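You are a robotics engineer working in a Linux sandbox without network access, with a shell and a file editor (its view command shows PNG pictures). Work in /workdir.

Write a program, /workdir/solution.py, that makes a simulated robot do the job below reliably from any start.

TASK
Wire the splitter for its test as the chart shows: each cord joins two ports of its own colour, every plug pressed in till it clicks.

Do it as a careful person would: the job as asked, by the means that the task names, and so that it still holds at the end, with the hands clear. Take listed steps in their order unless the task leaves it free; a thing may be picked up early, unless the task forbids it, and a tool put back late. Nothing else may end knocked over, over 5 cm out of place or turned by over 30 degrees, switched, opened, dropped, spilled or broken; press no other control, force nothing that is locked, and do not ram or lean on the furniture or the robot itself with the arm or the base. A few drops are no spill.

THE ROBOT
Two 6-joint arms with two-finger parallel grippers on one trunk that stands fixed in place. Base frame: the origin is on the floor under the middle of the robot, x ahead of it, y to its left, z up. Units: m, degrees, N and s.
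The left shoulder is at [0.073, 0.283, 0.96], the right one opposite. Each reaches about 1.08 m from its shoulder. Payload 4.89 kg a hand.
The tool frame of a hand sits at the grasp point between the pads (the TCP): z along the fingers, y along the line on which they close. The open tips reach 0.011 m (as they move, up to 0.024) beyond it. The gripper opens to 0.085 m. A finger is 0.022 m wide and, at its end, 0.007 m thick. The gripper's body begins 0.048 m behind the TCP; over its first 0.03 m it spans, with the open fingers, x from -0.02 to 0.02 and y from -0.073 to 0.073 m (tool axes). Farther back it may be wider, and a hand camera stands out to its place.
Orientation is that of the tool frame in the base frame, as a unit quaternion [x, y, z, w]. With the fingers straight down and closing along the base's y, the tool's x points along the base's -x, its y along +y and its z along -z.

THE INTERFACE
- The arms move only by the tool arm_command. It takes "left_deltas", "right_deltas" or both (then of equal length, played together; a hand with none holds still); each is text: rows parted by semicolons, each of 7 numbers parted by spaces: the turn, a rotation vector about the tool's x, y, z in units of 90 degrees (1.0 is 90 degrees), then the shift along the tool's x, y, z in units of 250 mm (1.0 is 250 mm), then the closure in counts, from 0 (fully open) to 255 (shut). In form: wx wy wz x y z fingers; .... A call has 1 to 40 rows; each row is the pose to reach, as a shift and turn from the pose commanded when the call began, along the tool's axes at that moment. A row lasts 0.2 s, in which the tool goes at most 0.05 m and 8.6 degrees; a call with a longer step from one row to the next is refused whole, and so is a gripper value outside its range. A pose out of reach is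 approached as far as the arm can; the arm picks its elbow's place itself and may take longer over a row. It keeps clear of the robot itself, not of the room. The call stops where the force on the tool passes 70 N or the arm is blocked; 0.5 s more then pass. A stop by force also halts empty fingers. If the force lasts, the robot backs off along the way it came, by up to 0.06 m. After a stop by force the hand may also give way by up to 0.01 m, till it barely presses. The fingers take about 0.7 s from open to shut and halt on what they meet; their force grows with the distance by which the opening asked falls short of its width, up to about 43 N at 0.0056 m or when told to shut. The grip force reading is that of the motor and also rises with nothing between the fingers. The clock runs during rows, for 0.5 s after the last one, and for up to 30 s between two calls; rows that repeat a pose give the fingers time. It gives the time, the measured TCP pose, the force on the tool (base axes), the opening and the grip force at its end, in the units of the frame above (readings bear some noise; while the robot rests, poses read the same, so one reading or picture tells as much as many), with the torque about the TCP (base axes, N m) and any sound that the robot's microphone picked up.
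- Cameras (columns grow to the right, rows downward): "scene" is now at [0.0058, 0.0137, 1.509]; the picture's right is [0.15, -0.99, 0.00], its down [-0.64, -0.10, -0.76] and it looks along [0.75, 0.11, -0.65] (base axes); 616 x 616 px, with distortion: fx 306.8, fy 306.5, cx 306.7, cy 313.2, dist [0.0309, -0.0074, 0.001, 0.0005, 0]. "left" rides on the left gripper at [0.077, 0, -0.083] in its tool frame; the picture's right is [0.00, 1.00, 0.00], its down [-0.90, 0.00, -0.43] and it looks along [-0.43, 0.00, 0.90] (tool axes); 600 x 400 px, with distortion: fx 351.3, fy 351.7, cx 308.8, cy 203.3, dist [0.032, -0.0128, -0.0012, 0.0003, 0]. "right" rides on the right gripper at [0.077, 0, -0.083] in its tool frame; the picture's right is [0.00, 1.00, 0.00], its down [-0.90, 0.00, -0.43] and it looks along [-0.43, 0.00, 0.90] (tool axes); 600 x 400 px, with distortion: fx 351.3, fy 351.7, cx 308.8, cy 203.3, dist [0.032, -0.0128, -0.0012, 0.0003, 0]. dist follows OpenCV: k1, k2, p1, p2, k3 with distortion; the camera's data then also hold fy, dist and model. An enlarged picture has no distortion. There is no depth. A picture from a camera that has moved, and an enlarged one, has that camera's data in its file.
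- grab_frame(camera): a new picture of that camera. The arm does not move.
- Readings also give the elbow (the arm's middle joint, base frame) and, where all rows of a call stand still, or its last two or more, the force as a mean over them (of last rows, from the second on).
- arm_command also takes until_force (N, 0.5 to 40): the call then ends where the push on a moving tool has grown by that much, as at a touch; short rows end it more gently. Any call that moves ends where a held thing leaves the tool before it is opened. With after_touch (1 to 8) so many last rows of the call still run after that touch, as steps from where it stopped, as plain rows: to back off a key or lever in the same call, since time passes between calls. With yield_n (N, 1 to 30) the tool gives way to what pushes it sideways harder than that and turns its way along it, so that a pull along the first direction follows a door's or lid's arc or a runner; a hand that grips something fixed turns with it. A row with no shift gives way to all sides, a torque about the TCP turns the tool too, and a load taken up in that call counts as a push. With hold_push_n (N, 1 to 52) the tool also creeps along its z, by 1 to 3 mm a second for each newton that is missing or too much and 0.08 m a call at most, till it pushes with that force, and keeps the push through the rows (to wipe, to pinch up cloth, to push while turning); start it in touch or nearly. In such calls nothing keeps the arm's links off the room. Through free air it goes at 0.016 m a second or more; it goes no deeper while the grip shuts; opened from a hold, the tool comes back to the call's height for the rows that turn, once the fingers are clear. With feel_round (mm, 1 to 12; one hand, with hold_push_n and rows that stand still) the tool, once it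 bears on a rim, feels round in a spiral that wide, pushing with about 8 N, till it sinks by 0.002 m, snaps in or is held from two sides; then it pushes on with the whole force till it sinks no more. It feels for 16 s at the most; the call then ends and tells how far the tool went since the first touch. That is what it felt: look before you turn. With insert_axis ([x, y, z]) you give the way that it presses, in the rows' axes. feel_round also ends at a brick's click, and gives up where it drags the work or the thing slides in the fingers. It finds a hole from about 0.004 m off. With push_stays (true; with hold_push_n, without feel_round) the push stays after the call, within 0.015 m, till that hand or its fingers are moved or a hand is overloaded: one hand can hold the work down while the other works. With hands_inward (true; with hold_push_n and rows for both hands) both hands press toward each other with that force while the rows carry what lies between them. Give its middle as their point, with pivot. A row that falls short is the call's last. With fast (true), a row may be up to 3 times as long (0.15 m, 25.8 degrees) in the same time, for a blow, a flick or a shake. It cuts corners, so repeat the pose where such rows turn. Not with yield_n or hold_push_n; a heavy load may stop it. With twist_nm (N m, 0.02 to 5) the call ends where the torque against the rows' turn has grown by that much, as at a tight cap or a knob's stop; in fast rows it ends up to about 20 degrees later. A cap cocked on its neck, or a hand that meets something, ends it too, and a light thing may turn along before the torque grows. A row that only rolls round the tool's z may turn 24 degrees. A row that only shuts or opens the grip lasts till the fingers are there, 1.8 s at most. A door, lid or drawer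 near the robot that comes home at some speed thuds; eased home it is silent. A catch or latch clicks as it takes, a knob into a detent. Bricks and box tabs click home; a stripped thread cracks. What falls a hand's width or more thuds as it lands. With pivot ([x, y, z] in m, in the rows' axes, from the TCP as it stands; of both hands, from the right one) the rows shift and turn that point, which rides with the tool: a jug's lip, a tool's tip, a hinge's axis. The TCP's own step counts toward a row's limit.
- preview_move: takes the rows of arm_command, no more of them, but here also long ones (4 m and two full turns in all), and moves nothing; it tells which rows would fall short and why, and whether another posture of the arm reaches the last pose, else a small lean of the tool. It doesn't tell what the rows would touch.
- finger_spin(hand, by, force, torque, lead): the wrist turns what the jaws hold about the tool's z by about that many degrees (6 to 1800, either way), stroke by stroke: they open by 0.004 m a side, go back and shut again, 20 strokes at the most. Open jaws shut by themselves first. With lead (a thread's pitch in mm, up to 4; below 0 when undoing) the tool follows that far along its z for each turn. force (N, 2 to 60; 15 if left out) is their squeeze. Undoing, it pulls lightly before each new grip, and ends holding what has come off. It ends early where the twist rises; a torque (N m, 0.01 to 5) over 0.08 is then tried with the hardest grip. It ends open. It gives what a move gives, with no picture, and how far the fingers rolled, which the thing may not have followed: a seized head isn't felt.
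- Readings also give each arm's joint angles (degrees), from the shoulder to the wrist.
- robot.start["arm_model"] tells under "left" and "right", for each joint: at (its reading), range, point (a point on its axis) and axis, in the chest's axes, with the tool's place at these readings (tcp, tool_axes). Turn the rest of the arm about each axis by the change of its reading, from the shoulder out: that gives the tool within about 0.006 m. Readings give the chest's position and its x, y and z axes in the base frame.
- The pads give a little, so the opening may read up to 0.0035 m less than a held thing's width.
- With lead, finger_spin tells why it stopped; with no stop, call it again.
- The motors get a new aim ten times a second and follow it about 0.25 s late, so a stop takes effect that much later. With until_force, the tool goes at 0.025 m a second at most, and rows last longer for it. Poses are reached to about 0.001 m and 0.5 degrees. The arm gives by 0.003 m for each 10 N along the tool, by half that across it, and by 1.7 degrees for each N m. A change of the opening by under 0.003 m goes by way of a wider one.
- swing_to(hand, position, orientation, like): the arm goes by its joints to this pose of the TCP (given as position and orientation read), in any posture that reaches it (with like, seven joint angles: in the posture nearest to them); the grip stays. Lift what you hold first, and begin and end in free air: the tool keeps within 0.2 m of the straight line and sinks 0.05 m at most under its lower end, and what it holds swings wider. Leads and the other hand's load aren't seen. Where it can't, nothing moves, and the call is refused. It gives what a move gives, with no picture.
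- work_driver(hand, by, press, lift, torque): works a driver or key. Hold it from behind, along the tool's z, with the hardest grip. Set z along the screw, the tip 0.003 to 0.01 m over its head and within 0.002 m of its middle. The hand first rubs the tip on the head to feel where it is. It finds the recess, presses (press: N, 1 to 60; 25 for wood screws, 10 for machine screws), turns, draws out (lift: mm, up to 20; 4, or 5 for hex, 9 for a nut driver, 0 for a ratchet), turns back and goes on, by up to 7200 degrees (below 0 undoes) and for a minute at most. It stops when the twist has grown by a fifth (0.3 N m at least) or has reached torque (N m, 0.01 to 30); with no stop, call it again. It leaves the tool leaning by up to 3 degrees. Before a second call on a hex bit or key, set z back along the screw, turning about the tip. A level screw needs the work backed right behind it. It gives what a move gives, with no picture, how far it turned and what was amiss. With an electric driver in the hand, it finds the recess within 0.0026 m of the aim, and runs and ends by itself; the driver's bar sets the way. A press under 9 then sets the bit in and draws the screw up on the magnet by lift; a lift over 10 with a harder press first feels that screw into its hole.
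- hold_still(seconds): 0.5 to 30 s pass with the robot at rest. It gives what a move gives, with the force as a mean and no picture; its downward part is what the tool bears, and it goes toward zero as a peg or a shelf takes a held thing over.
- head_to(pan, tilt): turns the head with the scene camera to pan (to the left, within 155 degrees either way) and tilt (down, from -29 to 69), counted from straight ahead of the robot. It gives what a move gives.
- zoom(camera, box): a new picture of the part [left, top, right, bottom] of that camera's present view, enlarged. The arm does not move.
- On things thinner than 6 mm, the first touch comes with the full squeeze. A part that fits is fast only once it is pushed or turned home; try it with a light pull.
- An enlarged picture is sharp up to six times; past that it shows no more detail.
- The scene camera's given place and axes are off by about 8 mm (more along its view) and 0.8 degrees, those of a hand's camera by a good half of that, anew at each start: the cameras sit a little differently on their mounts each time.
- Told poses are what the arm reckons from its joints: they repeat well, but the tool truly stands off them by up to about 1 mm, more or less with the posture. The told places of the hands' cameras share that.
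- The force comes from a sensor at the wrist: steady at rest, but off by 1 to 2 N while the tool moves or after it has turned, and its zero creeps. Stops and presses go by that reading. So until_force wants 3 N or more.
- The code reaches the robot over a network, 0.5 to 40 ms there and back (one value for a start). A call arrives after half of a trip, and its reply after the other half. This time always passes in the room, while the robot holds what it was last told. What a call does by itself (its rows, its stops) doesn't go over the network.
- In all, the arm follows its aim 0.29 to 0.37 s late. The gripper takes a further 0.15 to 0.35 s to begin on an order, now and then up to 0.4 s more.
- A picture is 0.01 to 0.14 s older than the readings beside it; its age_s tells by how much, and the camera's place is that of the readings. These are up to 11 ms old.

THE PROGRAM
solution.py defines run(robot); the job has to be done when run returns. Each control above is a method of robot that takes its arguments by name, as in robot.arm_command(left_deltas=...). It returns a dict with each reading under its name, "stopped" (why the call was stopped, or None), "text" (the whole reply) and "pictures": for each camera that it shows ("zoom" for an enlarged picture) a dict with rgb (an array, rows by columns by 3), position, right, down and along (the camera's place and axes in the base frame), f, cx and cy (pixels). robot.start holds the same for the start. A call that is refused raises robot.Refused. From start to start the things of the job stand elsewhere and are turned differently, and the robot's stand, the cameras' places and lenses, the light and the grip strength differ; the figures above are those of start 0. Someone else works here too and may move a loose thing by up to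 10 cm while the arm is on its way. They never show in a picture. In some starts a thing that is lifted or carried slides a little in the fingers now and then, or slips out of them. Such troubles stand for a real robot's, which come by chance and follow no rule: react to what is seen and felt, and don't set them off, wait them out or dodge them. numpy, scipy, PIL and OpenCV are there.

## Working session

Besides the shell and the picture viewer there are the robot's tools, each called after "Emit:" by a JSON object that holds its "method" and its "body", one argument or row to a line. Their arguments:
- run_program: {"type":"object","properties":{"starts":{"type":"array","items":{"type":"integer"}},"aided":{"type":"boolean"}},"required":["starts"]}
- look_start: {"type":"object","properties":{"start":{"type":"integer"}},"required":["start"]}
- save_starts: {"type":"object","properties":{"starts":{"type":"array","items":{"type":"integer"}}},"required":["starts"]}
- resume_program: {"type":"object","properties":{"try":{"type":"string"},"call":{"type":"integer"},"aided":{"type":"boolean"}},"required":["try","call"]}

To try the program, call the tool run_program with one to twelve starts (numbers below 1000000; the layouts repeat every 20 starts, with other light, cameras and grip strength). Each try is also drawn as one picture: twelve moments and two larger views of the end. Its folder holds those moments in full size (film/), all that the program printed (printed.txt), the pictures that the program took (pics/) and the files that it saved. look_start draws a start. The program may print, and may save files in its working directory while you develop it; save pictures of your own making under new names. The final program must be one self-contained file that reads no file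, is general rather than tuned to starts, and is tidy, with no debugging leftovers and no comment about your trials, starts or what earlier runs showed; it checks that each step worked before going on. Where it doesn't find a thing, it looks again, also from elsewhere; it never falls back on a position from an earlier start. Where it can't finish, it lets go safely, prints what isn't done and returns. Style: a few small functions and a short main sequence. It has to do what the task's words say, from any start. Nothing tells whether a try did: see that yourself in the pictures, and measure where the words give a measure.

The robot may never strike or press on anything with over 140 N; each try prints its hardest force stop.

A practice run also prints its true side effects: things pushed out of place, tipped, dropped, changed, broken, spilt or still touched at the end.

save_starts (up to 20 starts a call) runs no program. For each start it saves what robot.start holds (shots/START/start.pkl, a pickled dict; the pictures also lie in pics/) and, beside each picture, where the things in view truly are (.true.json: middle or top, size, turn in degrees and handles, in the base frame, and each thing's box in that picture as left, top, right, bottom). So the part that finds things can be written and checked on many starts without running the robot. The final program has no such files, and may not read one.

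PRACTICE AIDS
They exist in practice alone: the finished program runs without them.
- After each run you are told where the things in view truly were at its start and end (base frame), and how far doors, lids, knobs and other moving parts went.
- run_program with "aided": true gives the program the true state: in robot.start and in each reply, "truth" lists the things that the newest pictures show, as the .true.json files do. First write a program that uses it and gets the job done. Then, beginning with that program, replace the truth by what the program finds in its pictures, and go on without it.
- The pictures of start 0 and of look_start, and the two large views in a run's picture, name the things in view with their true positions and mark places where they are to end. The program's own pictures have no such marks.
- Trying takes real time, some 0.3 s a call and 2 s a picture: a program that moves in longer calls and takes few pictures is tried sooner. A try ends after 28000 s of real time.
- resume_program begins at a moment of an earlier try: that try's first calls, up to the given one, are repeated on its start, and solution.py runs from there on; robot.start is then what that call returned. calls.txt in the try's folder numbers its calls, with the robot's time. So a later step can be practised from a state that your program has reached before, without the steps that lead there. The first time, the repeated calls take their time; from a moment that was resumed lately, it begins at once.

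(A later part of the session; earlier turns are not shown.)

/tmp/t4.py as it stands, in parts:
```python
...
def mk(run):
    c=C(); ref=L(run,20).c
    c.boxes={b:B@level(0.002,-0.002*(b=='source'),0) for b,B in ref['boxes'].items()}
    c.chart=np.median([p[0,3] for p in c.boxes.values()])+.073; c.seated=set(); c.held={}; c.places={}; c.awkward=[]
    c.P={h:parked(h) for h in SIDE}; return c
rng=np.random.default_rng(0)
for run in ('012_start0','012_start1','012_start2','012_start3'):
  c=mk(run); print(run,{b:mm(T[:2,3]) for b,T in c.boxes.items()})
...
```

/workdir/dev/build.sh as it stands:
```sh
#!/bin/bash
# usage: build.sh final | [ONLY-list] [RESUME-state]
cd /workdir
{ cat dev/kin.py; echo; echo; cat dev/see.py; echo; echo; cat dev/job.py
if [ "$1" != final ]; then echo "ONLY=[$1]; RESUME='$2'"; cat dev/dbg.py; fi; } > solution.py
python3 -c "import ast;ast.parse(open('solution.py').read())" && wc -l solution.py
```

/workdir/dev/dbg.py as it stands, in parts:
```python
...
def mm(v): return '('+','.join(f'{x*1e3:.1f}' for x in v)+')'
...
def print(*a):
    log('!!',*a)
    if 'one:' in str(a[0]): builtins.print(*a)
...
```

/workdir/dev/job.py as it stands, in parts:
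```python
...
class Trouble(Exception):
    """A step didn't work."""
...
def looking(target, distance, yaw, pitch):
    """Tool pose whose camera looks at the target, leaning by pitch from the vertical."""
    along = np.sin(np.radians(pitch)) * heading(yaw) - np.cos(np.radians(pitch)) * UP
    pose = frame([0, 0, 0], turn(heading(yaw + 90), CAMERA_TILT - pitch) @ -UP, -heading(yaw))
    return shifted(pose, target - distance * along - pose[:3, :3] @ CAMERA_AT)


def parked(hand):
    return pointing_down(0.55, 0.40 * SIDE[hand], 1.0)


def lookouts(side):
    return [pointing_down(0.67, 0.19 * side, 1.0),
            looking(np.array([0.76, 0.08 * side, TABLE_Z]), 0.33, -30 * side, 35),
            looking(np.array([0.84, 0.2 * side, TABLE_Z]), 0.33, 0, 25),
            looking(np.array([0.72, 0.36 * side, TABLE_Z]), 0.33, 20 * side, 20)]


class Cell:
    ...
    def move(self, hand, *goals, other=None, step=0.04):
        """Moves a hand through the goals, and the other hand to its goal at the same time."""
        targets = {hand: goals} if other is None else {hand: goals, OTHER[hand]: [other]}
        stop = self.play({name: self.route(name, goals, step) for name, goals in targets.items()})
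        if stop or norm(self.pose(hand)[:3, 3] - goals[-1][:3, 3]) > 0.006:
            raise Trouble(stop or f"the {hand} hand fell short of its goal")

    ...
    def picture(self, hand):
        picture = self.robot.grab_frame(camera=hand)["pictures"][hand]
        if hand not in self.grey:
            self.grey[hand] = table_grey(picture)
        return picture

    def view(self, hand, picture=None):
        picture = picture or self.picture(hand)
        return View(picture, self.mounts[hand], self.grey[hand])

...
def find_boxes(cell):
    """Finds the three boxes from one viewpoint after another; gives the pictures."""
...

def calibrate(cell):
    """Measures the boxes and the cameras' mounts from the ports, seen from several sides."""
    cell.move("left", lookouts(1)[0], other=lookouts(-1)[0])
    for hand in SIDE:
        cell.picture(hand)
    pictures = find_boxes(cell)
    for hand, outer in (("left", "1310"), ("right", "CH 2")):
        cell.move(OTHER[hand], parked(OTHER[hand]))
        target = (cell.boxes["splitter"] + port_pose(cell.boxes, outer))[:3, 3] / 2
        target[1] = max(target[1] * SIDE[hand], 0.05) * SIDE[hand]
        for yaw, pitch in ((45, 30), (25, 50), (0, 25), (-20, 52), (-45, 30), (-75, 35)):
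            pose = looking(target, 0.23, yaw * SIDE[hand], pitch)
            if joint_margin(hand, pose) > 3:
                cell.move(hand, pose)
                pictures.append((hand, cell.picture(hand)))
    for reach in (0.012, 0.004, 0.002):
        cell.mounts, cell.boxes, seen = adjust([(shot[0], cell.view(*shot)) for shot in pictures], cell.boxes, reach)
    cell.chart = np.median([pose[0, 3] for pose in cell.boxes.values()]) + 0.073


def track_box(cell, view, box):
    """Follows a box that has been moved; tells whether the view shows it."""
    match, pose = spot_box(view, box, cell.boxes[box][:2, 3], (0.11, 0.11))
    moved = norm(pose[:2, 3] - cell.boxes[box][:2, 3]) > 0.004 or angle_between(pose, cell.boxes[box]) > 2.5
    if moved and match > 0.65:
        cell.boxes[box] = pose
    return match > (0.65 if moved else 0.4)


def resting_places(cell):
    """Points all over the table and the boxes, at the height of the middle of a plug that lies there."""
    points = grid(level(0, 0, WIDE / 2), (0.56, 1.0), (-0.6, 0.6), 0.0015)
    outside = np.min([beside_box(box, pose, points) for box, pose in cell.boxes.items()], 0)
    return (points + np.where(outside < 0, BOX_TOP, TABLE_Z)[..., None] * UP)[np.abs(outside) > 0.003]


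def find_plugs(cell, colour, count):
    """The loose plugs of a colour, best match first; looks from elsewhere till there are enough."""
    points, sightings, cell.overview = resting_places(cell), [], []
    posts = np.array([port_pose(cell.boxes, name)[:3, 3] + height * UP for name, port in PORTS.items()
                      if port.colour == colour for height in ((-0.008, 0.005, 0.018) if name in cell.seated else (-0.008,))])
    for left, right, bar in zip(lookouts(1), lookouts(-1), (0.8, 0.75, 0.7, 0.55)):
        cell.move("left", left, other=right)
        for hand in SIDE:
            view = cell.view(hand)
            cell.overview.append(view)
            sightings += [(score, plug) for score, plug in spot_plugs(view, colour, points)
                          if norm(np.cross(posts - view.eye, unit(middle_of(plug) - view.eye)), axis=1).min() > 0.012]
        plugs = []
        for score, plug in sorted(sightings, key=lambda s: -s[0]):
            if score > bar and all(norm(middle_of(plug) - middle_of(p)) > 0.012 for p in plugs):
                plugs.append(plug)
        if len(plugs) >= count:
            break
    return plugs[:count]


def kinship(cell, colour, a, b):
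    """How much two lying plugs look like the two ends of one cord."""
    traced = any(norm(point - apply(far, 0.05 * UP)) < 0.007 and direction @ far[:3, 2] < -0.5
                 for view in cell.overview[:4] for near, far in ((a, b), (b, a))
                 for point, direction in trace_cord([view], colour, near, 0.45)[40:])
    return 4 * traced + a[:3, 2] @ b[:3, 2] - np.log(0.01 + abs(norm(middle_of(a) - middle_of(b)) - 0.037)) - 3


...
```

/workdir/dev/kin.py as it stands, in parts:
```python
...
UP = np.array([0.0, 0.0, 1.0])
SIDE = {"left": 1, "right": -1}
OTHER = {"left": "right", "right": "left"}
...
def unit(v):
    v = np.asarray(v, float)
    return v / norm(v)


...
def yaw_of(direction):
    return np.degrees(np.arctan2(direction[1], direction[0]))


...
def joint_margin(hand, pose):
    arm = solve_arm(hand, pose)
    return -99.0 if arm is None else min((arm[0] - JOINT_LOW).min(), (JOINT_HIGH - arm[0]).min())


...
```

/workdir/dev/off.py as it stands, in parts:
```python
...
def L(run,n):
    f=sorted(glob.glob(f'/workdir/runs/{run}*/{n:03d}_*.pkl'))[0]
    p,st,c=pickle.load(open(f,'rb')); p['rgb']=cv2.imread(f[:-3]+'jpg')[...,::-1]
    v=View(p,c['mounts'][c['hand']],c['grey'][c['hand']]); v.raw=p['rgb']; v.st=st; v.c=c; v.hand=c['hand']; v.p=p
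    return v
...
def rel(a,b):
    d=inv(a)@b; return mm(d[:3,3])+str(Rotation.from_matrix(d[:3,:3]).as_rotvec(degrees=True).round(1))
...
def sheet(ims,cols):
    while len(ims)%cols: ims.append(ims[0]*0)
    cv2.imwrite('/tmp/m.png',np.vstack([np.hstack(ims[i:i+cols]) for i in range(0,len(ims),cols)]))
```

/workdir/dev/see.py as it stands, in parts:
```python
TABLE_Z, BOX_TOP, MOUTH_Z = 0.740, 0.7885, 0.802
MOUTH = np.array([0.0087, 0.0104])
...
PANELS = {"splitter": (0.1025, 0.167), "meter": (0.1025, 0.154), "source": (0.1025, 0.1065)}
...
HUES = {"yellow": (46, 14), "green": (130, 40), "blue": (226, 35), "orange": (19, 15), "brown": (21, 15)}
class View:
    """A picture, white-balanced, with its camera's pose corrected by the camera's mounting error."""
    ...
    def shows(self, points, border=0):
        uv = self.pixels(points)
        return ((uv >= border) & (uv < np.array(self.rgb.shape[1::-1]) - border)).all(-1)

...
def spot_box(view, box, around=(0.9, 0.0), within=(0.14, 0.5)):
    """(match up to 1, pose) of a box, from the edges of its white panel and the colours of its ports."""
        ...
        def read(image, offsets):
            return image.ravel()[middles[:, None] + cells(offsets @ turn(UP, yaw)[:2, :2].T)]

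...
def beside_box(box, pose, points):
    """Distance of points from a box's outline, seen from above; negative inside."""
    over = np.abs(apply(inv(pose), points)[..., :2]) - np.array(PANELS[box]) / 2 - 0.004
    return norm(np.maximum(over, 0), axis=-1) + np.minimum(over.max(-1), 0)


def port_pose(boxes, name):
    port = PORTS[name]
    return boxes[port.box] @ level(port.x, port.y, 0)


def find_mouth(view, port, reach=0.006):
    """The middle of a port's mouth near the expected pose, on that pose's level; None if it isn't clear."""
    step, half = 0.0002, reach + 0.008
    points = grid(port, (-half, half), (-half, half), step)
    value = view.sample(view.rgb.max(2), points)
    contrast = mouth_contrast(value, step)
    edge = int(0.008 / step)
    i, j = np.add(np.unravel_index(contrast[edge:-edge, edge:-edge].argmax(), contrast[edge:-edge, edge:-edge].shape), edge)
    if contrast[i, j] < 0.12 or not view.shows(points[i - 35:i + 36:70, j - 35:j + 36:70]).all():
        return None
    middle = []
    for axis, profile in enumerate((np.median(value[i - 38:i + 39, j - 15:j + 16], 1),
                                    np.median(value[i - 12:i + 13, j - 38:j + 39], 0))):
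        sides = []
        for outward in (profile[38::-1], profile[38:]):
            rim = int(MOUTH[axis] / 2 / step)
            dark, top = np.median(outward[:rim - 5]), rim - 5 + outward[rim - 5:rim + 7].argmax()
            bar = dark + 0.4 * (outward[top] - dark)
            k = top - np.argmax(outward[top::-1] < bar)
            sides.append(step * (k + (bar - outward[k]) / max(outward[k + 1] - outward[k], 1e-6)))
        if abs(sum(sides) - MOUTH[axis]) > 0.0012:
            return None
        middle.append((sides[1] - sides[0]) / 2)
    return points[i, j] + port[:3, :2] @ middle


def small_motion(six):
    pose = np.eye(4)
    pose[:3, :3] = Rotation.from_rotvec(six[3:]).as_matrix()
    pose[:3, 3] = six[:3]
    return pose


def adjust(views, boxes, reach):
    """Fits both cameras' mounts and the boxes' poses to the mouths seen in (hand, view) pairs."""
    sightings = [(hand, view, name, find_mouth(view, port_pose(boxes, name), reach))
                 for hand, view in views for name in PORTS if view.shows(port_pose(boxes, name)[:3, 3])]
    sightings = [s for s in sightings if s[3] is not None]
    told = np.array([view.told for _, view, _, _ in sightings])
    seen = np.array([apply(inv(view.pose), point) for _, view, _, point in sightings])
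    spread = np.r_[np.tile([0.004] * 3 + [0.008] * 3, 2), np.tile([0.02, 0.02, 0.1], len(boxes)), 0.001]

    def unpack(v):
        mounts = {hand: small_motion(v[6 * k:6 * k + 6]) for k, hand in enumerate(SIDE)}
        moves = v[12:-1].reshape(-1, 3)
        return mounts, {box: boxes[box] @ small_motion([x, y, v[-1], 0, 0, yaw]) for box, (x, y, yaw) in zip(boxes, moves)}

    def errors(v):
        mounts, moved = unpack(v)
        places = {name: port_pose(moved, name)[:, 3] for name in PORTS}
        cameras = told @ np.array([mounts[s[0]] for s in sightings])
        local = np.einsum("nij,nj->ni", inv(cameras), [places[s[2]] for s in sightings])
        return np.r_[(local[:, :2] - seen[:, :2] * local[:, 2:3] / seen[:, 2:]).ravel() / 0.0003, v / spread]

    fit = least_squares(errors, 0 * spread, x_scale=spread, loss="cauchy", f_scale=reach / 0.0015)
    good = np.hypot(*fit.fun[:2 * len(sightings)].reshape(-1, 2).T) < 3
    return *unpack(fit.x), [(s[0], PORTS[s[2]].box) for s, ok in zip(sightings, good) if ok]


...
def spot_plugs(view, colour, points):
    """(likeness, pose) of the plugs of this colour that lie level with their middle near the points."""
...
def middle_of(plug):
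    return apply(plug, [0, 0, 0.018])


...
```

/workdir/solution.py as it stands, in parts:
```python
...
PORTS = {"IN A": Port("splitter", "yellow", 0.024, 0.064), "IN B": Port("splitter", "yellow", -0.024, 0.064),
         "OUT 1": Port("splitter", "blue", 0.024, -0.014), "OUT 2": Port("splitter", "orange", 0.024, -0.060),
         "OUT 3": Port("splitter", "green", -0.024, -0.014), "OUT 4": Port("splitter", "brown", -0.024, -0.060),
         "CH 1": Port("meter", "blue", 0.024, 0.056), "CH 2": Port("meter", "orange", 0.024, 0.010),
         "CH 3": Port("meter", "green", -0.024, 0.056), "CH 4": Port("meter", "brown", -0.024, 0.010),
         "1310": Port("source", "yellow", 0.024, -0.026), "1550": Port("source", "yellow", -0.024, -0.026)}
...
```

View /tmp/m.png

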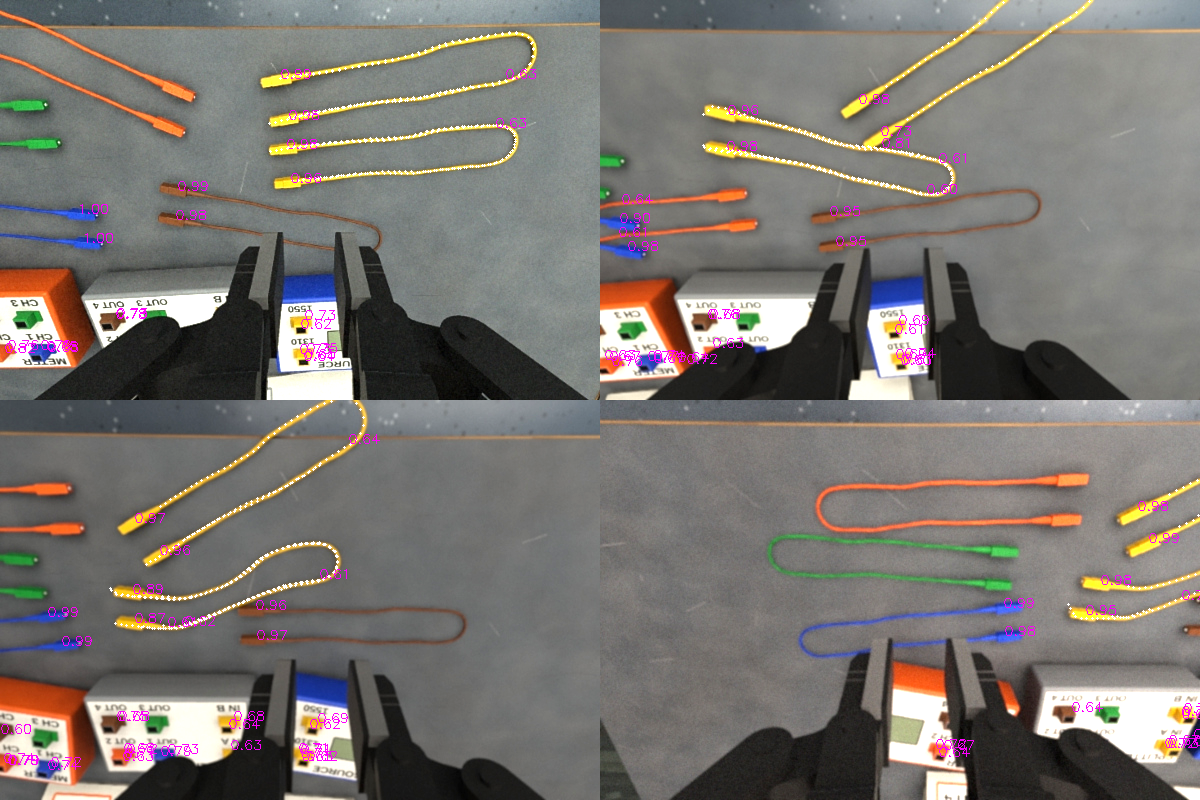

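```bash
cd /workdir && grep -h adjust runs/012_start*/log.txt runs/008*/log.txt | cut -c1-170; cat > /tmp/t6.py <<'E'
exec(open('/tmp/t4.py').read().split('rng=')[0])
run='012_start3'; ref=L(run,20).c
for h in SIDE: print(h,rel(np.eye(4),ref['mounts'][h]))
ims=[]
fs=sorted(glob.glob(f'/workdir/runs/{run}/*__f_?.pkl'))
c=mk(run)
for f in fs[2:]:
    n=int(f.split('/')[-1][:3]); v=L(run,n); v2=View(v.p,ref['mounts'][v.hand],ref['grey'][v.hand]); out=[]
    for name in PORTS:
        P=port_pose(c.boxes,name)
        if v2.shows(P[:3,3]):
            m=find_mouth(v2,P,.008); out.append('-' if m is None else mm((m-P[:3,3])[:2]))
    print(n,v.hand[0],*out)
    if n in (3,5,11,12): ims.append(np.clip(v.raw[...,::-1]*1.2,0,255).astype(np.uint8))
sheet(ims,2)
E
python3 /tmp/t6.py
```

```text
[28 32s]  adjust 65 {'splitter': '(893.3,135.5,801.7)-0.2', 'meter': '(892.8,-66.0,801.7)-4.5', 'source': '(889.3,313.7,801.7)14.2'}
[28 32s]  adjust 73 {'splitter': '(893.3,135.5,801.8)-0.2', 'meter': '(893.0,-66.2,801.8)-4.6', 'source': '(889.2,313.7,801.8)14.2'}
[28 32s]  adjust 74 {'splitter': '(893.3,135.5,801.9)-0.2', 'meter': '(893.0,-66.2,801.9)-4.6', 'source': '(889.3,313.7,801.9)14.2'}
[28 31s]  adjust 85 {'splitter': '(893.8,38.3,802.0)3.0', 'meter': '(892.4,-166.0,802.0)-0.1', 'source': '(904.1,208.2,802.0)2.9'}
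[28 31s]  adjust 91 {'splitter': '(893.8,38.4,802.1)3.0', 'meter': '(892.4,-166.0,802.1)-0.1', 'source': '(904.3,208.1,802.1)2.8'}
[28 31s]  adjust 91 {'splitter': '(893.8,38.4,802.2)3.0', 'meter': '(892.4,-165.9,802.2)-0.1', 'source': '(904.3,208.1,802.2)2.8'}
[28 30s]  adjust 60 {'splitter': '(893.8,35.0,802.6)0.3', 'meter': '(911.7,-158.1,802.6)5.7', 'source': '(900.8,208.0,802.6)8.5'}
[28 30s]  adjust 60 {'splitter': '(893.8,35.0,802.4)0.3', 'meter': '(911.6,-158.1,802.4)5.6', 'source': '(900.7,208.0,802.4)8.6'}
[28 30s]  adjust 58 {'splitter': '(893.8,35.0,802.3)0.2', 'meter': '(911.6,-158.0,802.3)5.7', 'source': '(900.9,208.0,802.3)8.5'}
[28 31s]  adjust 28 {'splitter': '(892.8,36.0,802.5)-0.6', 'meter': '(907.3,-166.0,802.5)-7.9', 'source': '(900.0,210.3,802.5)-12.2'}
[28 31s]  adjust 29 {'splitter': '(893.2,35.8,803.0)-0.3', 'meter': '(901.6,-162.8,803.0)-12.0', 'source': '(899.5,210.2,803.0)-12.0'}
[28 31s]  adjust 26 {'splitter': '(894.2,35.6,802.8)0.4', 'meter': '(902.2,-162.5,802.8)-11.4', 'source': '(898.3,210.0,802.8)-11.2'}
left (-4.3,-4.5,1.0)[ 0.  -0.3 -0.6]
right (-3.3,8.5,0.2)[ 0.9  0.1 -0.7]
2 l - - - - - - - - - -
3 r - - - - - - - -
4 l (0.2,-0.1) (0.1,-0.2) (0.1,-0.1) (0.0,-0.1) (0.0,-0.0) - -
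5 l - (-0.2,0.1) - - (-0.1,0.1) - - -
6 l (-0.0,0.1) (-0.0,0.2) - - - - (0.0,0.2) (0.1,0.1)
7 l - - - - - - - - - - (-0.0,-0.1)
8 l (-0.1,-0.1) (-0.1,0.0) - - - - - - - - (-0.0,0.1) (0.1,0.1)
9 l - - - - - - - - - (-0.1,-0.2) (0.0,-0.2)
10 r - - (-2.7,0.4) - - - - -
11 r - - - - - - - - - - -
12 r - - - - - - - (0.1,0.1) - (0.1,0.2) - -
13 r - - - - - - - (-0.1,-0.3) (-0.1,-0.3) - - -grep: runs/008*/log.txt: No such file or directory
```

View /tmp/m.png

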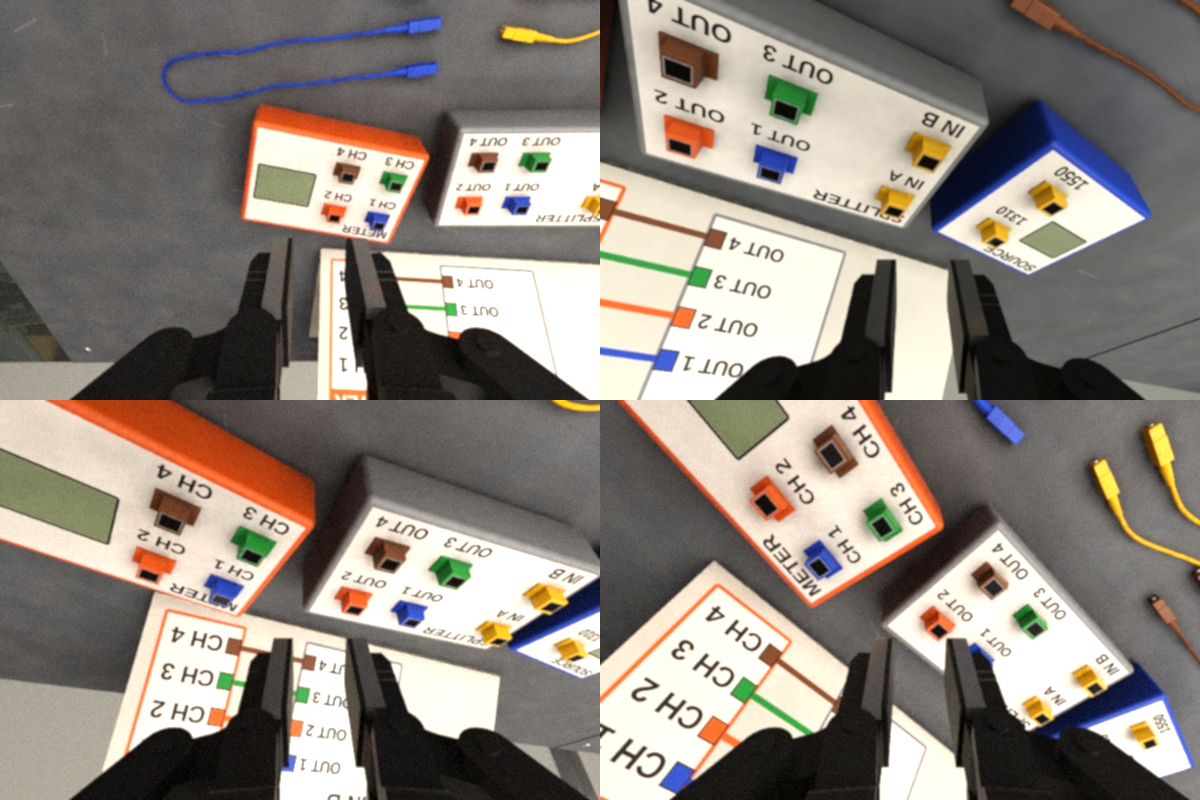

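```bash
cd /workdir && cat > /tmp/t7.py <<'E'
exec(open('/tmp/t4.py').read().split('rng=')[0])
src=open('/workdir/dev/see.py').read(); src=src[src.index('def find_mouth'):src.index('def small_motion')]
src=src.replace("        if abs(sum(sides) - MOUTH[axis]) > 0.0012:\n            return None\n","        SZ.append((sum(sides)-MOUTH[axis])*1e3)\n").replace("    middle = []\n","    middle = []; SZ.append(contrast[i,j])\n")
exec(src)
for run in ('012_start3','012_start1'):
  ref=L(run,20).c; c=mk(run)
  for f in sorted(glob.glob(f'/workdir/runs/{run}/*__f_?.pkl'))[2:]:
    n=int(f.split('/')[-1][:3]); v=L(run,n); v2=View(v.p,ref['mounts'][v.hand],ref['grey'][v.hand]); out=[]
    if n not in (3,5,7,10,11,12): continue
    for name in list(PORTS)[1:10]:
        P=port_pose(c.boxes,name)
        if v2.shows(P[:3,3]):
            SZ=[]; m=find_mouth(v2,P,.012); out.append('-' if m is None else mm((m-P[:3,3])[:2])+f'[{SZ[0]:.2f} {SZ[1]:.1f} {SZ[2]:.1f}]')
    print(n,v.hand[0],*out)
E
python3 /tmp/t7.py
```

```text
3 r (-8.6,-2.4)[0.59 -2.1 -1.9] (-8.4,-1.5)[0.59 -2.3 -2.0] (-7.4,-1.7)[0.62 -2.0 -1.7] (-7.0,-1.1)[0.60 -2.0 -1.8] (-5.6,-0.5)[0.53 -2.6 -2.2] (-5.2,0.0)[0.57 -2.4 -2.1] (-4.3,-0.3)[0.56 -2.2 -1.7] (-3.9,0.1)[0.55 -2.2 -2.0]
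5 l (-0.2,0.1)[0.76 -1.0 -0.8] (0.4,-0.0)[0.71 -1.6 -1.1] (0.4,-0.2)[0.75 -1.4 -0.7] (-0.1,0.1)[0.77 -1.2 -0.9] (-0.2,0.1)[0.77 -1.3 -0.9]
7 l (0.0,-0.3)[0.76 -1.2 -0.9] (0.9,-1.5)[0.56 -1.9 -1.6] (0.8,-1.7)[0.54 -2.0 -2.5] (0.4,-1.1)[0.66 -1.4 -1.4] (0.4,-1.3)[0.57 -1.5 -2.6] (3.7,-4.3)[0.41 -2.5 -2.4] (3.3,-5.1)[0.37 -2.7 -2.4] (3.5,-3.2)[0.54 -1.9 -2.1]
10 r (-4.1,0.6)[0.69 -1.9 -1.3] (-4.1,1.0)[0.68 -1.9 -1.2] (-2.7,0.4)[0.60 -1.2 -0.8] (-2.6,0.6)[0.69 -1.7 -1.2] (-2.2,1.9)[0.52 -2.5 -1.9] (-2.1,2.4)[0.58 -2.3 -1.7] (-0.5,1.2)[0.65 -2.1 -1.2] (-0.3,1.3)[0.61 -2.0 -1.4]
11 r (-6.0,-4.8)[0.60 -1.7 -3.0] (-5.8,-2.0)[0.58 -2.2 -2.0] (-5.0,-0.8)[0.63 -2.1 -1.6] (-4.4,-1.3)[0.66 -1.7 -1.5] (-3.6,-0.3)[0.65 -1.7 -1.2] (-1.3,-0.0)[0.48 -2.1 -1.3] (-0.0,0.1)[0.69 -1.9 -1.0] (-0.1,0.3)[0.69 -1.6 -1.1] (0.7,0.2)[0.68 -1.5 -1.0]
12 r (-4.3,-4.6)[0.60 -1.2 -2.6] (-8.4,-2.8)[0.51 -1.4 0.9] (-3.8,-0.8)[0.70 -1.4 -1.5] (-3.6,-1.6)[0.61 -1.3 -1.5] (-3.2,-0.5)[0.60 -1.3 -1.2] (-0.3,-0.0)[0.74 -1.4 -1.3] (0.1,0.1)[0.78 -1.0 -0.7] (-0.1,0.1)[0.72 -1.2 -1.3] (0.1,0.2)[0.65 -1.1 -1.0]
3 r (0.5,0.5)[0.76 -1.4 -0.6] (0.2,0.4)[0.76 -0.6 -0.6] (0.5,0.5)[0.80 -0.9 -0.5] (0.3,0.3)[0.77 -1.0 -0.9] (0.2,0.3)[0.71 -1.1 -1.1] (0.4,0.1)[0.78 -0.8 -0.7] (0.3,0.2)[0.74 -0.8 -0.6] (0.7,-0.0)[0.76 -0.8 -0.8]
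5 l (-0.0,0.1)[0.82 -0.3 -0.3] (0.0,-0.1)[0.78 -0.9 -0.6] (0.1,-0.1)[0.81 -0.7 -0.4] (0.1,-0.0)[0.78 -0.6 -0.4] (0.0,-0.1)[0.79 -0.6 -0.4]
7 l (0.1,-0.0)[0.83 -0.4 -0.3] (0.1,-0.4)[0.75 -1.1 -0.9] (-0.0,-0.2)[0.74 -1.0 -1.3] (0.1,-0.4)[0.76 -0.8 -0.6] (-0.1,-0.3)[0.71 -1.2 -1.3] (0.2,-1.0)[0.66 -1.3 -1.2] (0.2,-1.0)[0.64 -0.9 -1.6] -
10 r (0.2,-0.1)[0.80 -0.9 -0.4] (0.2,-0.1)[0.81 -0.7 -0.4] (0.3,-0.0)[0.80 -0.4 -0.3] (0.2,-0.1)[0.78 -0.6 -0.4] (0.2,-0.2)[0.80 -0.9 -0.6] (0.2,-0.3)[0.80 -0.8 -0.5] (0.1,-0.2)[0.80 -0.6 -0.5] (0.1,-0.3)[0.74 -0.8 -0.5]
11 r (-0.1,-0.2)[0.78 -0.4 -0.8] (-0.2,-0.1)[0.56 -0.7 -0.3] (-0.2,-0.3)[0.69 -0.8 -0.4] (-0.2,-0.0)[0.77 -0.8 -0.4] (-0.3,-0.2)[0.74 -0.7 -0.6] (-0.2,-0.4)[0.79 -1.0 -0.5] (-0.0,-0.4)[0.81 -0.6 -0.3] (-0.2,-0.4)[0.73 -0.5 -0.3] (-0.2,-0.4)[0.77 -0.6 -0.2]
12 r (-0.2,-0.2)[0.75 -0.3 -0.7] (-1.4,0.4)[0.68 -2.8 -1.1] (-0.3,-0.9)[0.70 -0.4 -2.5] (-0.2,0.3)[0.72 -0.5 -0.4] (-0.3,0.2)[0.72 -0.4 -0.5] (-0.3,0.3)[0.82 -0.5 -0.4] (-0.2,0.3)[0.83 -0.3 -0.2] (-0.2,0.3)[0.82 -0.3 -0.4] (-0.2,0.3)[0.68 -0.3 -0.3]
```

```bash
cd /workdir && python3 - <<'E'
s=open('dev/see.py').read()
a="        if abs(sum(sides) - MOUTH[axis]) > 0.0012:\n"
assert a in s
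s=s.replace(a,"        if not -max(0.0012, 3 * pixel) < sum(sides) - MOUTH[axis] < 0.0008:\n")
s=s.replace("    middle = []\n    for axis, profile","    middle, pixel = [], norm(port[:3, 3] - view.eye) / view.focal[0]\n    for axis, profile")
s=s.replace("[(s[0], PORTS[s[2]].box) for s, ok in zip(sightings, good) if ok]","[s[0] for s, ok in zip(sightings, good) if ok]")
s=s.replace('''    """Fits both cameras' mounts and the boxes' poses to the mouths seen in (hand, view) pairs."""''','''    """Fits both cameras' mounts and the boxes' poses to the mouths seen in (hand, view) pairs.

    Gives the mounts, the poses and, for each mouth that agrees, the hand that saw it.
    """''')
s=s.replace("    told = np.array([view.told","    if not sightings:\n        return dict.fromkeys(SIDE, np.eye(4)), boxes, []\n    told = np.array([view.told")
open('dev/see.py','w').write(s)
s=open('dev/job.py').read()
a=s.index('def calibrate'); b=s.index('def track_box')
s=s[:a]+'''def tour(cell, hand, outer, distance):
    """Pictures of the ports on this hand's side, taken from all round."""
    cell.move(OTHER[hand], parked(OTHER[hand]))
    target, pictures = (cell.boxes["splitter"] + port_pose(cell.boxes, outer))[:3, 3] / 2, []
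    target[1] = max(target[1] * SIDE[hand], 0.05) * SIDE[hand]
    for yaw, pitch in ((45, 30), (25, 50), (0, 25), (-20, 52), (-45, 30), (-75, 35)):
        pose = looking(target, distance, yaw * SIDE[hand], pitch)
        if joint_margin(hand, pose) > 3:
            cell.move(hand, pose)
            pictures.append((hand, cell.picture(hand)))
    return pictures


def calibrate(cell):
    """Measures the boxes and the cameras' mounts from the ports, seen from several sides."""
    cell.move("left", lookouts(1)[0], other=lookouts(-1)[0])
    for hand in SIDE:
        cell.picture(hand)
    for distance in (0.23, 0.21, 0.25):
        pictures = find_boxes(cell) + tour(cell, "left", "1310", distance) + tour(cell, "right", "CH 2", distance)
        for reach in (0.012, 0.004, 0.002):
            cell.mounts, cell.boxes, seen = adjust([(shot[0], cell.view(*shot)) for shot in pictures], cell.boxes, reach)
        cell.chart = np.median([pose[0, 3] for pose in cell.boxes.values()]) + 0.073
        if min(map(seen.count, SIDE)) >= 15:
            return
        cell.move("right", parked("right"))
    raise Trouble("the ports couldn't be measured")


'''+s[b:]
a=s.index('def find_plugs'); b=s.index('def kinship')
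s=s[:a]+'''def sight_plugs(cell, view, colour, points):
    """(likeness, pose) of the plugs that a view shows, leaving out ports, seated plugs and places behind boxes."""
    posts = np.array([port_pose(cell.boxes, name)[:3, 3] + height * UP for name, port in PORTS.items()
                      if HUES[port.colour][0] // 10 in (HUES[colour][0] // 10, ) or {port.colour, colour} == {"orange", "brown"}
                      for height in ((-0.008, 0.005, 0.018) if name in cell.seated else (-0.008,))])
    for score, plug in spot_plugs(view, colour, points):
        ray = unit(view.eye - middle_of(plug))
        sight = middle_of(plug) + np.outer(np.arange(0.005, BOX_TOP - plug[2, 3], 0.005) / ray[2], ray)
        hidden = any((beside_box(box, pose, sight) < -0.002).any() for box, pose in cell.boxes.items())
        if not hidden and norm(np.cross(posts - view.eye, ray), axis=1).min() > 0.013:
            yield score, plug


def find_plugs(cell, colour, count):
    """The loose plugs of a colour, best match first; looks from elsewhere till there are enough."""
    points, sightings, cell.overview = resting_places(cell), [], []
    front = min(pose[0, 3] for pose in cell.boxes.values()) - 0.06
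    for left, right, bar in zip(lookouts(1), lookouts(-1), (0.85, 0.8, 0.72, 0.55)):
        cell.move("left", left, other=right)
        for hand in SIDE:
            cell.overview.append(cell.view(hand))
            sightings += [(*s, len(cell.overview)) for s in sight_plugs(cell, cell.overview[-1], colour, points)]
        ranked, plugs = [], []
        for score, plug, shot in sightings:
            confirmed = any(other != shot and norm(middle_of(p) - middle_of(plug)) < 0.006 for _, p, other in sightings)
            ranked.append((score - (0 if confirmed else 0.35 if middle_of(plug)[0] > front else 0.03), plug))
        for score, plug in sorted(ranked, key=lambda s: -s[0]):
            if score > bar and all(norm(middle_of(plug) - middle_of(p)) > 0.014 for p in plugs):
                plugs.append(plug)
        if len(plugs) >= count:
            break
    return plugs[:count]


'''+s[b:]
s=s.replace('''                      if HUES[port.colour][0] // 10 in (HUES[colour][0] // 10, ) or {port.colour, colour} == {"orange", "brown"}
''','''                      if abs(HUES[port.colour][0] - HUES[colour][0]) < 5
''')
open('dev/job.py','w').write(s)
E
cat > /tmp/t8.py <<'E'
exec(open('/tmp/t4.py').read().split('rng=')[0])
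for run in ('012_start3','012_start2','012_start0'):
  ref=L(run,20).c; vs=[L(run,int(f.split('/')[-1][:3])) for f in sorted(glob.glob(f'/workdir/runs/{run}/*__f_?.pkl'))[2:]]
  mounts=dict.fromkeys(SIDE,np.eye(4)); V=lambda v:View(v.p,mounts[v.hand],ref['grey'][v.hand])
  boxes={b:max((spot_box(V(v),b) for v in vs[:2]),key=lambda f:f[0])[1] for b in PANELS}
  for reach in (.012,.004,.002):
    mounts,boxes,seen=adjust([(v.hand,V(v)) for v in vs],boxes,reach); print(run,[seen.count(h) for h in SIDE],{b:mm(T[:3,3])+f'{yaw_of(T[:3,0]):.1f}' for b,T in boxes.items()},[rel(np.eye(4),m) for m in mounts.values()])
  c=mk(run); c.boxes=boxes; fs=sorted(glob.glob(f'/workdir/runs/{run}/*_1310_f_?.pkl'))[:2]; pts=resting_places(c)
  for col in ('yellow','blue','brown'):
    for f in fs:
      v=L(run,int(f.split('/')[-1][:3])); print('  ',col,v.hand[0],[f'{s:.2f}'+mm(middle_of(p)[:2]) for s,p in sight_plugs(c,V(v),col,pts) if s>.66])
E
python3 /tmp/t8.py
```

```text
012_start3 [51, 16] {'splitter': '(895.1,36.3,803.4)-0.5', 'meter': '(902.2,-161.8,803.4)-11.7', 'source': '(901.5,208.2,803.4)-11.9'} ['(-4.2,-4.4,0.7)[-0.  -0.2  0.1]', '(-3.0,8.1,0.2)[ 0.6  0.2 -0. ]']
012_start3 [55, 35] {'splitter': '(895.1,35.7,802.3)-0.2', 'meter': '(903.0,-163.1,802.3)-12.5', 'source': '(900.5,208.1,802.3)-11.7'} ['(-4.3,-4.9,0.8)[ 0.1 -0.2 -0.1]', '(-3.8,5.2,-0.5)[-0.1  0.   0.2]']
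012_start3 [55, 39] {'splitter': '(895.1,35.8,802.2)-0.2', 'meter': '(903.0,-163.0,802.2)-12.4', 'source': '(900.5,208.1,802.2)-11.7'} ['(-4.3,-5.0,1.0)[ 0.1 -0.2 -0.1]', '(-3.8,5.2,-0.4)[-0.1  0.1  0.2]']
   yellow l ['0.98(664.5,21.5)', '0.97(696.0,39.5)', '0.92(738.9,2.5)', '0.86(773.4,-3.5)']
   yellow r ['0.98(664.5,24.5)', '0.98(696.0,42.5)', '0.95(740.4,7.0)', '0.94(774.9,-0.5)', '0.71(758.1,93.8)']
   blue l ['0.99(801.9,-89.5)', '0.99(765.9,-92.5)']
   blue r ['0.99(801.9,-86.5)', '0.98(765.9,-91.0)']
   brown l ['0.98(794.0,127.0)', '0.96(756.5,128.5)']
   brown r []
012_start2 [49, 43] {'splitter': '(895.8,34.9,801.9)0.2', 'meter': '(913.8,-157.8,801.9)5.8', 'source': '(903.4,206.7,801.9)8.4'} ['(3.6,3.3,0.3)[0.9 0.3 0. ]', '(0.1,-5.3,1.3)[-0.4  0.2  0.3]']
012_start2 [48, 43] {'splitter': '(895.8,35.0,802.0)0.2', 'meter': '(913.6,-157.7,802.0)5.7', 'source': '(903.2,206.6,802.0)8.5'} ['(3.8,3.4,0.4)[ 0.9  0.2 -0. ]', '(0.3,-4.9,1.3)[-0.3  0.2  0.3]']
012_start2 [45, 41] {'splitter': '(895.8,35.0,801.8)0.2', 'meter': '(913.6,-157.7,801.8)5.7', 'source': '(903.2,206.5,801.8)8.5'} ['(3.7,2.6,0.7)[ 0.7  0.2 -0.1]', '(0.2,-4.9,1.7)[-0.2  0.2  0.3]']
   yellow l ['0.97(649.5,147.5)', '0.97(661.3,21.9)', '0.96(695.8,14.4)', '0.80(691.7,167.3)', '0.74(679.5,167.0)']
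   yellow r ['1.00(661.3,24.9)', '1.00(695.8,15.9)']
   blue l ['0.97(812.7,-119.4)', '0.90(778.2,-117.9)']
   blue r ['0.99(812.7,-120.9)', '0.99(778.2,-114.9)']
   brown l ['0.96(805.2,111.9)', '0.94(769.2,107.4)']
   brown r ['0.93(804.1,112.0)', '0.85(768.1,109.0)']
012_start0 [59, 29] {'splitter': '(895.3,135.4,802.0)-0.1', 'meter': '(895.0,-66.7,802.0)-4.6', 'source': '(891.6,312.2,802.0)14.3'} ['(-3.0,-1.0,4.1)[ 0.4  0.1 -0.2]', '(-1.3,-1.8,-8.3)[0.3 0.2 0.5]']
012_start0 [59, 35] {'splitter': '(895.3,135.4,801.7)-0.1', 'meter': '(895.3,-66.7,801.7)-4.6', 'source': '(891.5,312.2,801.7)14.3'} ['(-3.0,-1.6,4.3)[ 0.3  0.1 -0.2]', '(-0.7,-3.5,-8.7)[-0.1  0.1  0.4]']
012_start0 [59, 34] {'splitter': '(895.3,135.4,801.8)-0.2', 'meter': '(895.1,-66.7,801.8)-4.6', 'source': '(891.6,312.2,801.8)14.3'} ['(-3.0,-1.5,4.2)[ 0.3  0.1 -0.2]', '(-0.5,-3.8,-8.7)[-0.1  0.1  0.5]']
   yellow l ['1.00(633.8,140.3)', '0.99(668.3,150.8)', '0.99(684.5,230.5)', '0.98(726.9,220.0)']
   yellow r []
   blue l ['0.99(775.6,96.5)', '0.99(811.6,92.0)']
   blue r ['0.99(778.2,99.6)', '0.98(811.6,90.5)']
   brown l ['0.99(755.7,152.4)', '0.99(721.2,143.4)']
   brown r ['0.66(855.0,10.5)']
```

```bash
cd /workdir && dev/build.sh && python3 -m pyflakes solution.py 2>/dev/null | head
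```

```text
1398 solution.py
```

Emit:
{"method": "run_program", "body": {
  "starts": [0,1,2,3]
}}

```text
start 0: the program ran to its end; ended at 1217 s after 670 calls; force stops 0; side effects: none; picture: runs/015_start0/film.png
truly, at the start (base frame, m): yellow test cord middle [0.611, 0.271, 0.742]; yellow test plug middle [0.632, 0.144, 0.745], turned 164.0 degrees; yellow test plug middle [0.666, 0.155, 0.745], turned 172.0 degrees; yellow test cord middle [0.72, 0.355, 0.743]; yellow test plug middle [0.684, 0.235, 0.745], turned -89.0 degrees; yellow test plug middle [0.726, 0.224, 0.745], turned -97.0 degrees; blue test cord middle [0.775, -0.036, 0.742]; blue test plug middle [0.776, 0.093, 0.745], turned 127.0 degrees; blue test plug middle [0.811, 0.087, 0.745], turned 143.0 degrees; orange test cord middle [0.658, -0.159, 0.742]; orange test plug middle [0.647, -0.031, 0.745], turned 88.0 degrees; orange test plug middle [0.683, -0.033, 0.745], turned 80.0 degrees; green test cord middle [0.742, -0.103, 0.742]; green test plug middle [0.748, 0.025, 0.745], turned 78.0 degrees; green test plug middle [0.783, 0.018, 0.745], turned 79.0 degrees; brown test cord middle [0.708, 0.276, 0.742]
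truly, at the end (base frame, m): yellow test cord middle [0.815, 0.25, 0.808]; yellow test plug middle [0.869, 0.199, 0.813], turned -90.0 degrees; yellow test plug middle [0.872, 0.282, 0.813], turned -76.0 degrees; yellow test cord middle [0.872, 0.293, 0.814]; yellow test plug middle [0.918, 0.294, 0.813], turned -76.0 degrees; yellow test plug middle [0.917, 0.199, 0.813], turned 90.0 degrees; blue test cord middle [0.864, 0.022, 0.803]; blue test plug middle [0.917, 0.121, 0.814], turned -90.0 degrees; blue test plug middle [0.921, -0.013, 0.813], turned -95.0 degrees; orange test cord middle [0.873, 0.003, 0.804]; orange test plug middle [0.918, -0.059, 0.813], turned -95.0 degrees; orange test plug middle [0.917, 0.075, 0.813], turned -90.0 degrees; green test cord middle [0.828, 0.015, 0.805]; green test plug middle [0.869, 0.121, 0.813], turned -90.0 degrees; green test plug middle [0.874, -0.009, 0.813], turned -95.0 degrees; brown test cord middle [0.866, 0.013, 0.806]
Done: all twelve plugs are seated.

start 1: the program ran to its end; ended at 1717 s after 981 calls; force stops 0; side effects: none; picture: runs/015_start1/film.png
truly, at the start (base frame, m): yellow test cord middle [0.63, 0.299, 0.742]; yellow test plug middle [0.632, 0.171, 0.745], turned 100.0 degrees; yellow test plug middle [0.668, 0.177, 0.745], turned 92.0 degrees; yellow test cord middle [0.704, 0.303, 0.742]; yellow test plug middle [0.697, 0.175, 0.745], turned 96.0 degrees; yellow test plug middle [0.733, 0.178, 0.745], turned 88.0 degrees; blue test cord middle [0.774, -0.187, 0.742]; blue test plug middle [0.769, -0.059, 0.745], turned 85.0 degrees; blue test plug middle [0.804, -0.063, 0.745], turned 77.0 degrees; orange test cord middle [0.604, -0.059, 0.741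]; orange test plug middle [0.639, 0.064, 0.745], turned -18.0 degrees; orange test plug middle [0.672, 0.05, 0.745], turned -11.0 degrees; green test cord middle [0.677, -0.201, 0.742]; green test plug middle [0.656, -0.075, 0.745], turned 92.0 degrees; green test plug middle [0.692, -0.074, 0.745], turned 84.0 degrees; brown test cord middle [0.789, 0.179, 0.742]
truly, at the end (base frame, m): yellow test cord middle [0.817, 0.167, 0.807]; yellow test plug middle [0.848, 0.113, 0.813], turned -116.0 degrees; yellow test plug middle [0.882, 0.182, 0.813], turned -87.0 degrees; yellow test cord middle [0.855, 0.158, 0.803]; yellow test plug middle [0.93, 0.184, 0.813], turned -87.0 degrees; yellow test plug middle [0.891, 0.092, 0.813], turned 64.0 degrees; blue test cord middle [0.84, -0.086, 0.802]; blue test plug middle [0.857, 0.022, 0.813], turned -116.0 degrees; blue test plug middle [0.917, -0.109, 0.813], turned -90.0 degrees; orange test cord middle [0.805, -0.103, 0.775]; orange test plug middle [0.755, 0.005, 0.745], turned -36.0 degrees; orange test plug middle [0.917, -0.155, 0.813], turned -90.0 degrees; green test cord middle [0.795, -0.05, 0.815]; green test plug middle [0.813, 0.043, 0.813], turned -116.0 degrees; green test plug middle [0.869, -0.109, 0.813], turned -90.0 degrees; brown test cord middle [0.814, -0.073, 0.803]
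Not done: no plug is seated in OUT 2.

start 2: the program did not end by itself; ended at 223 s after 125 calls; force stops 1, the hardest at 75 N; side effects: the physics blew up; rig cord is still touched; pressed on bench1 top with the arm or base; pressed on bench1 mid with the arm or base; picture: runs/015_start2/film.png
truly, at the start (base frame, m): yellow test cord middle [0.597, 0.269, 0.739]; yellow test plug middle [0.648, 0.152, 0.745], turned -141.0 degrees; yellow test plug middle [0.678, 0.171, 0.745], turned -169.0 degrees; yellow test cord middle [0.709, 0.147, 0.742]; yellow test plug middle [0.661, 0.028, 0.745], turned 75.0 degrees; yellow test plug middle [0.696, 0.019, 0.745], turned 77.0 degrees; blue test cord middle [0.773, -0.248, 0.743]; blue test plug middle [0.775, -0.12, 0.745], turned -101.0 degrees; blue test plug middle [0.811, -0.125, 0.745], turned -101.0 degrees; orange test cord middle [0.777, -0.122, 0.742]; orange test plug middle [0.744, 0.002, 0.745], turned 94.0 degrees; orange test plug middle [0.779, 0.006, 0.745], turned 92.0 degrees; green test cord middle [0.709, -0.251, 0.742]; green test plug middle [0.706, -0.112, 0.745], turned 94.0 degrees; green test plug middle [0.739, -0.139, 0.745], turned -82.0 degrees; brown test cord middle [0.769, 0.24, 0.742]

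start 3: the program ran to its end; ended at 1930 s after 969 calls; force stops 2, the hardest at 70 N; side effects: none; picture: runs/015_start3/film.png
truly, at the start (base frame, m): yellow test cord middle [0.73, 0.124, 0.742]; yellow test plug middle [0.739, 0.007, 0.745], turned 71.0 degrees; yellow test plug middle [0.774, 0.002, 0.745], turned 90.0 degrees; yellow test cord middle [0.617, 0.145, 0.742]; yellow test plug middle [0.662, 0.025, 0.745], turned 174.0 degrees; yellow test plug middle [0.693, 0.042, 0.745], turned -170.0 degrees; blue test cord middle [0.801, -0.22, 0.742]; blue test plug middle [0.766, -0.096, 0.745], turned 98.0 degrees; blue test plug middle [0.802, -0.091, 0.745], turned 91.0 degrees; orange test cord middle [0.659, -0.182, 0.742]; orange test plug middle [0.636, -0.056, 0.745], turned 93.0 degrees; orange test plug middle [0.672, -0.055, 0.745], turned 85.0 degrees; green test cord middle [0.712, -0.236, 0.742]; green test plug middle [0.702, -0.109, 0.745], turned 87.0 degrees; green test plug middle [0.738, -0.111, 0.745], turned 80.0 degrees; brown test cord middle [0.777, 0.259, 0.742]
truly, at the end (base frame, m): yellow test cord middle [0.864, 0.174, 0.803]; yellow test plug middle [0.917, 0.099, 0.813], turned -90.0 degrees; yellow test plug middle [0.917, 0.179, 0.813], turned -102.0 degrees; yellow test cord middle [0.752, 0.122, 0.744]; yellow test plug middle [0.737, 0.08, 0.747], turned 168.0 degrees; yellow test plug middle [0.675, 0.049, 0.746], turned -112.0 degrees; blue test cord middle [0.856, -0.079, 0.804]; blue test plug middle [0.917, 0.021, 0.813], turned -90.0 degrees; blue test plug middle [0.9, -0.105, 0.813], turned -86.0 degrees; orange test cord middle [0.855, -0.104, 0.796]; orange test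 plug middle [0.903, -0.15, 0.813], turned -86.0 degrees; orange test plug middle [0.917, -0.025, 0.813], turned 90.0 degrees; green test cord middle [0.794, -0.159, 0.781]; green test plug middle [0.71, -0.133, 0.752], turned -4.0 degrees; green test plug middle [0.852, -0.109, 0.817], turned -87.0 degrees; brown test cord middle [0.83, -0.073, 0.798]
ell)
    ~~~~^^^^^^
  File "solution.py", line 1249, in wire
    attempt(cell, connect, name)
    ~~~~~~~^^^^^^^^^^^^^^^^^^^^^
  File "solution.py", line 1230, in attempt
    step(cell, name)
    ~~~~^^^^^^^^^^^^
  File "solution.py", line 1369, in connect
    if time.time()-D.t0>CAP: raise RuntimeError('time cap')
                             ^^^^^^^^^^^^^^^^^^^^^^^^^^^^^^
RuntimeError: time cap
```

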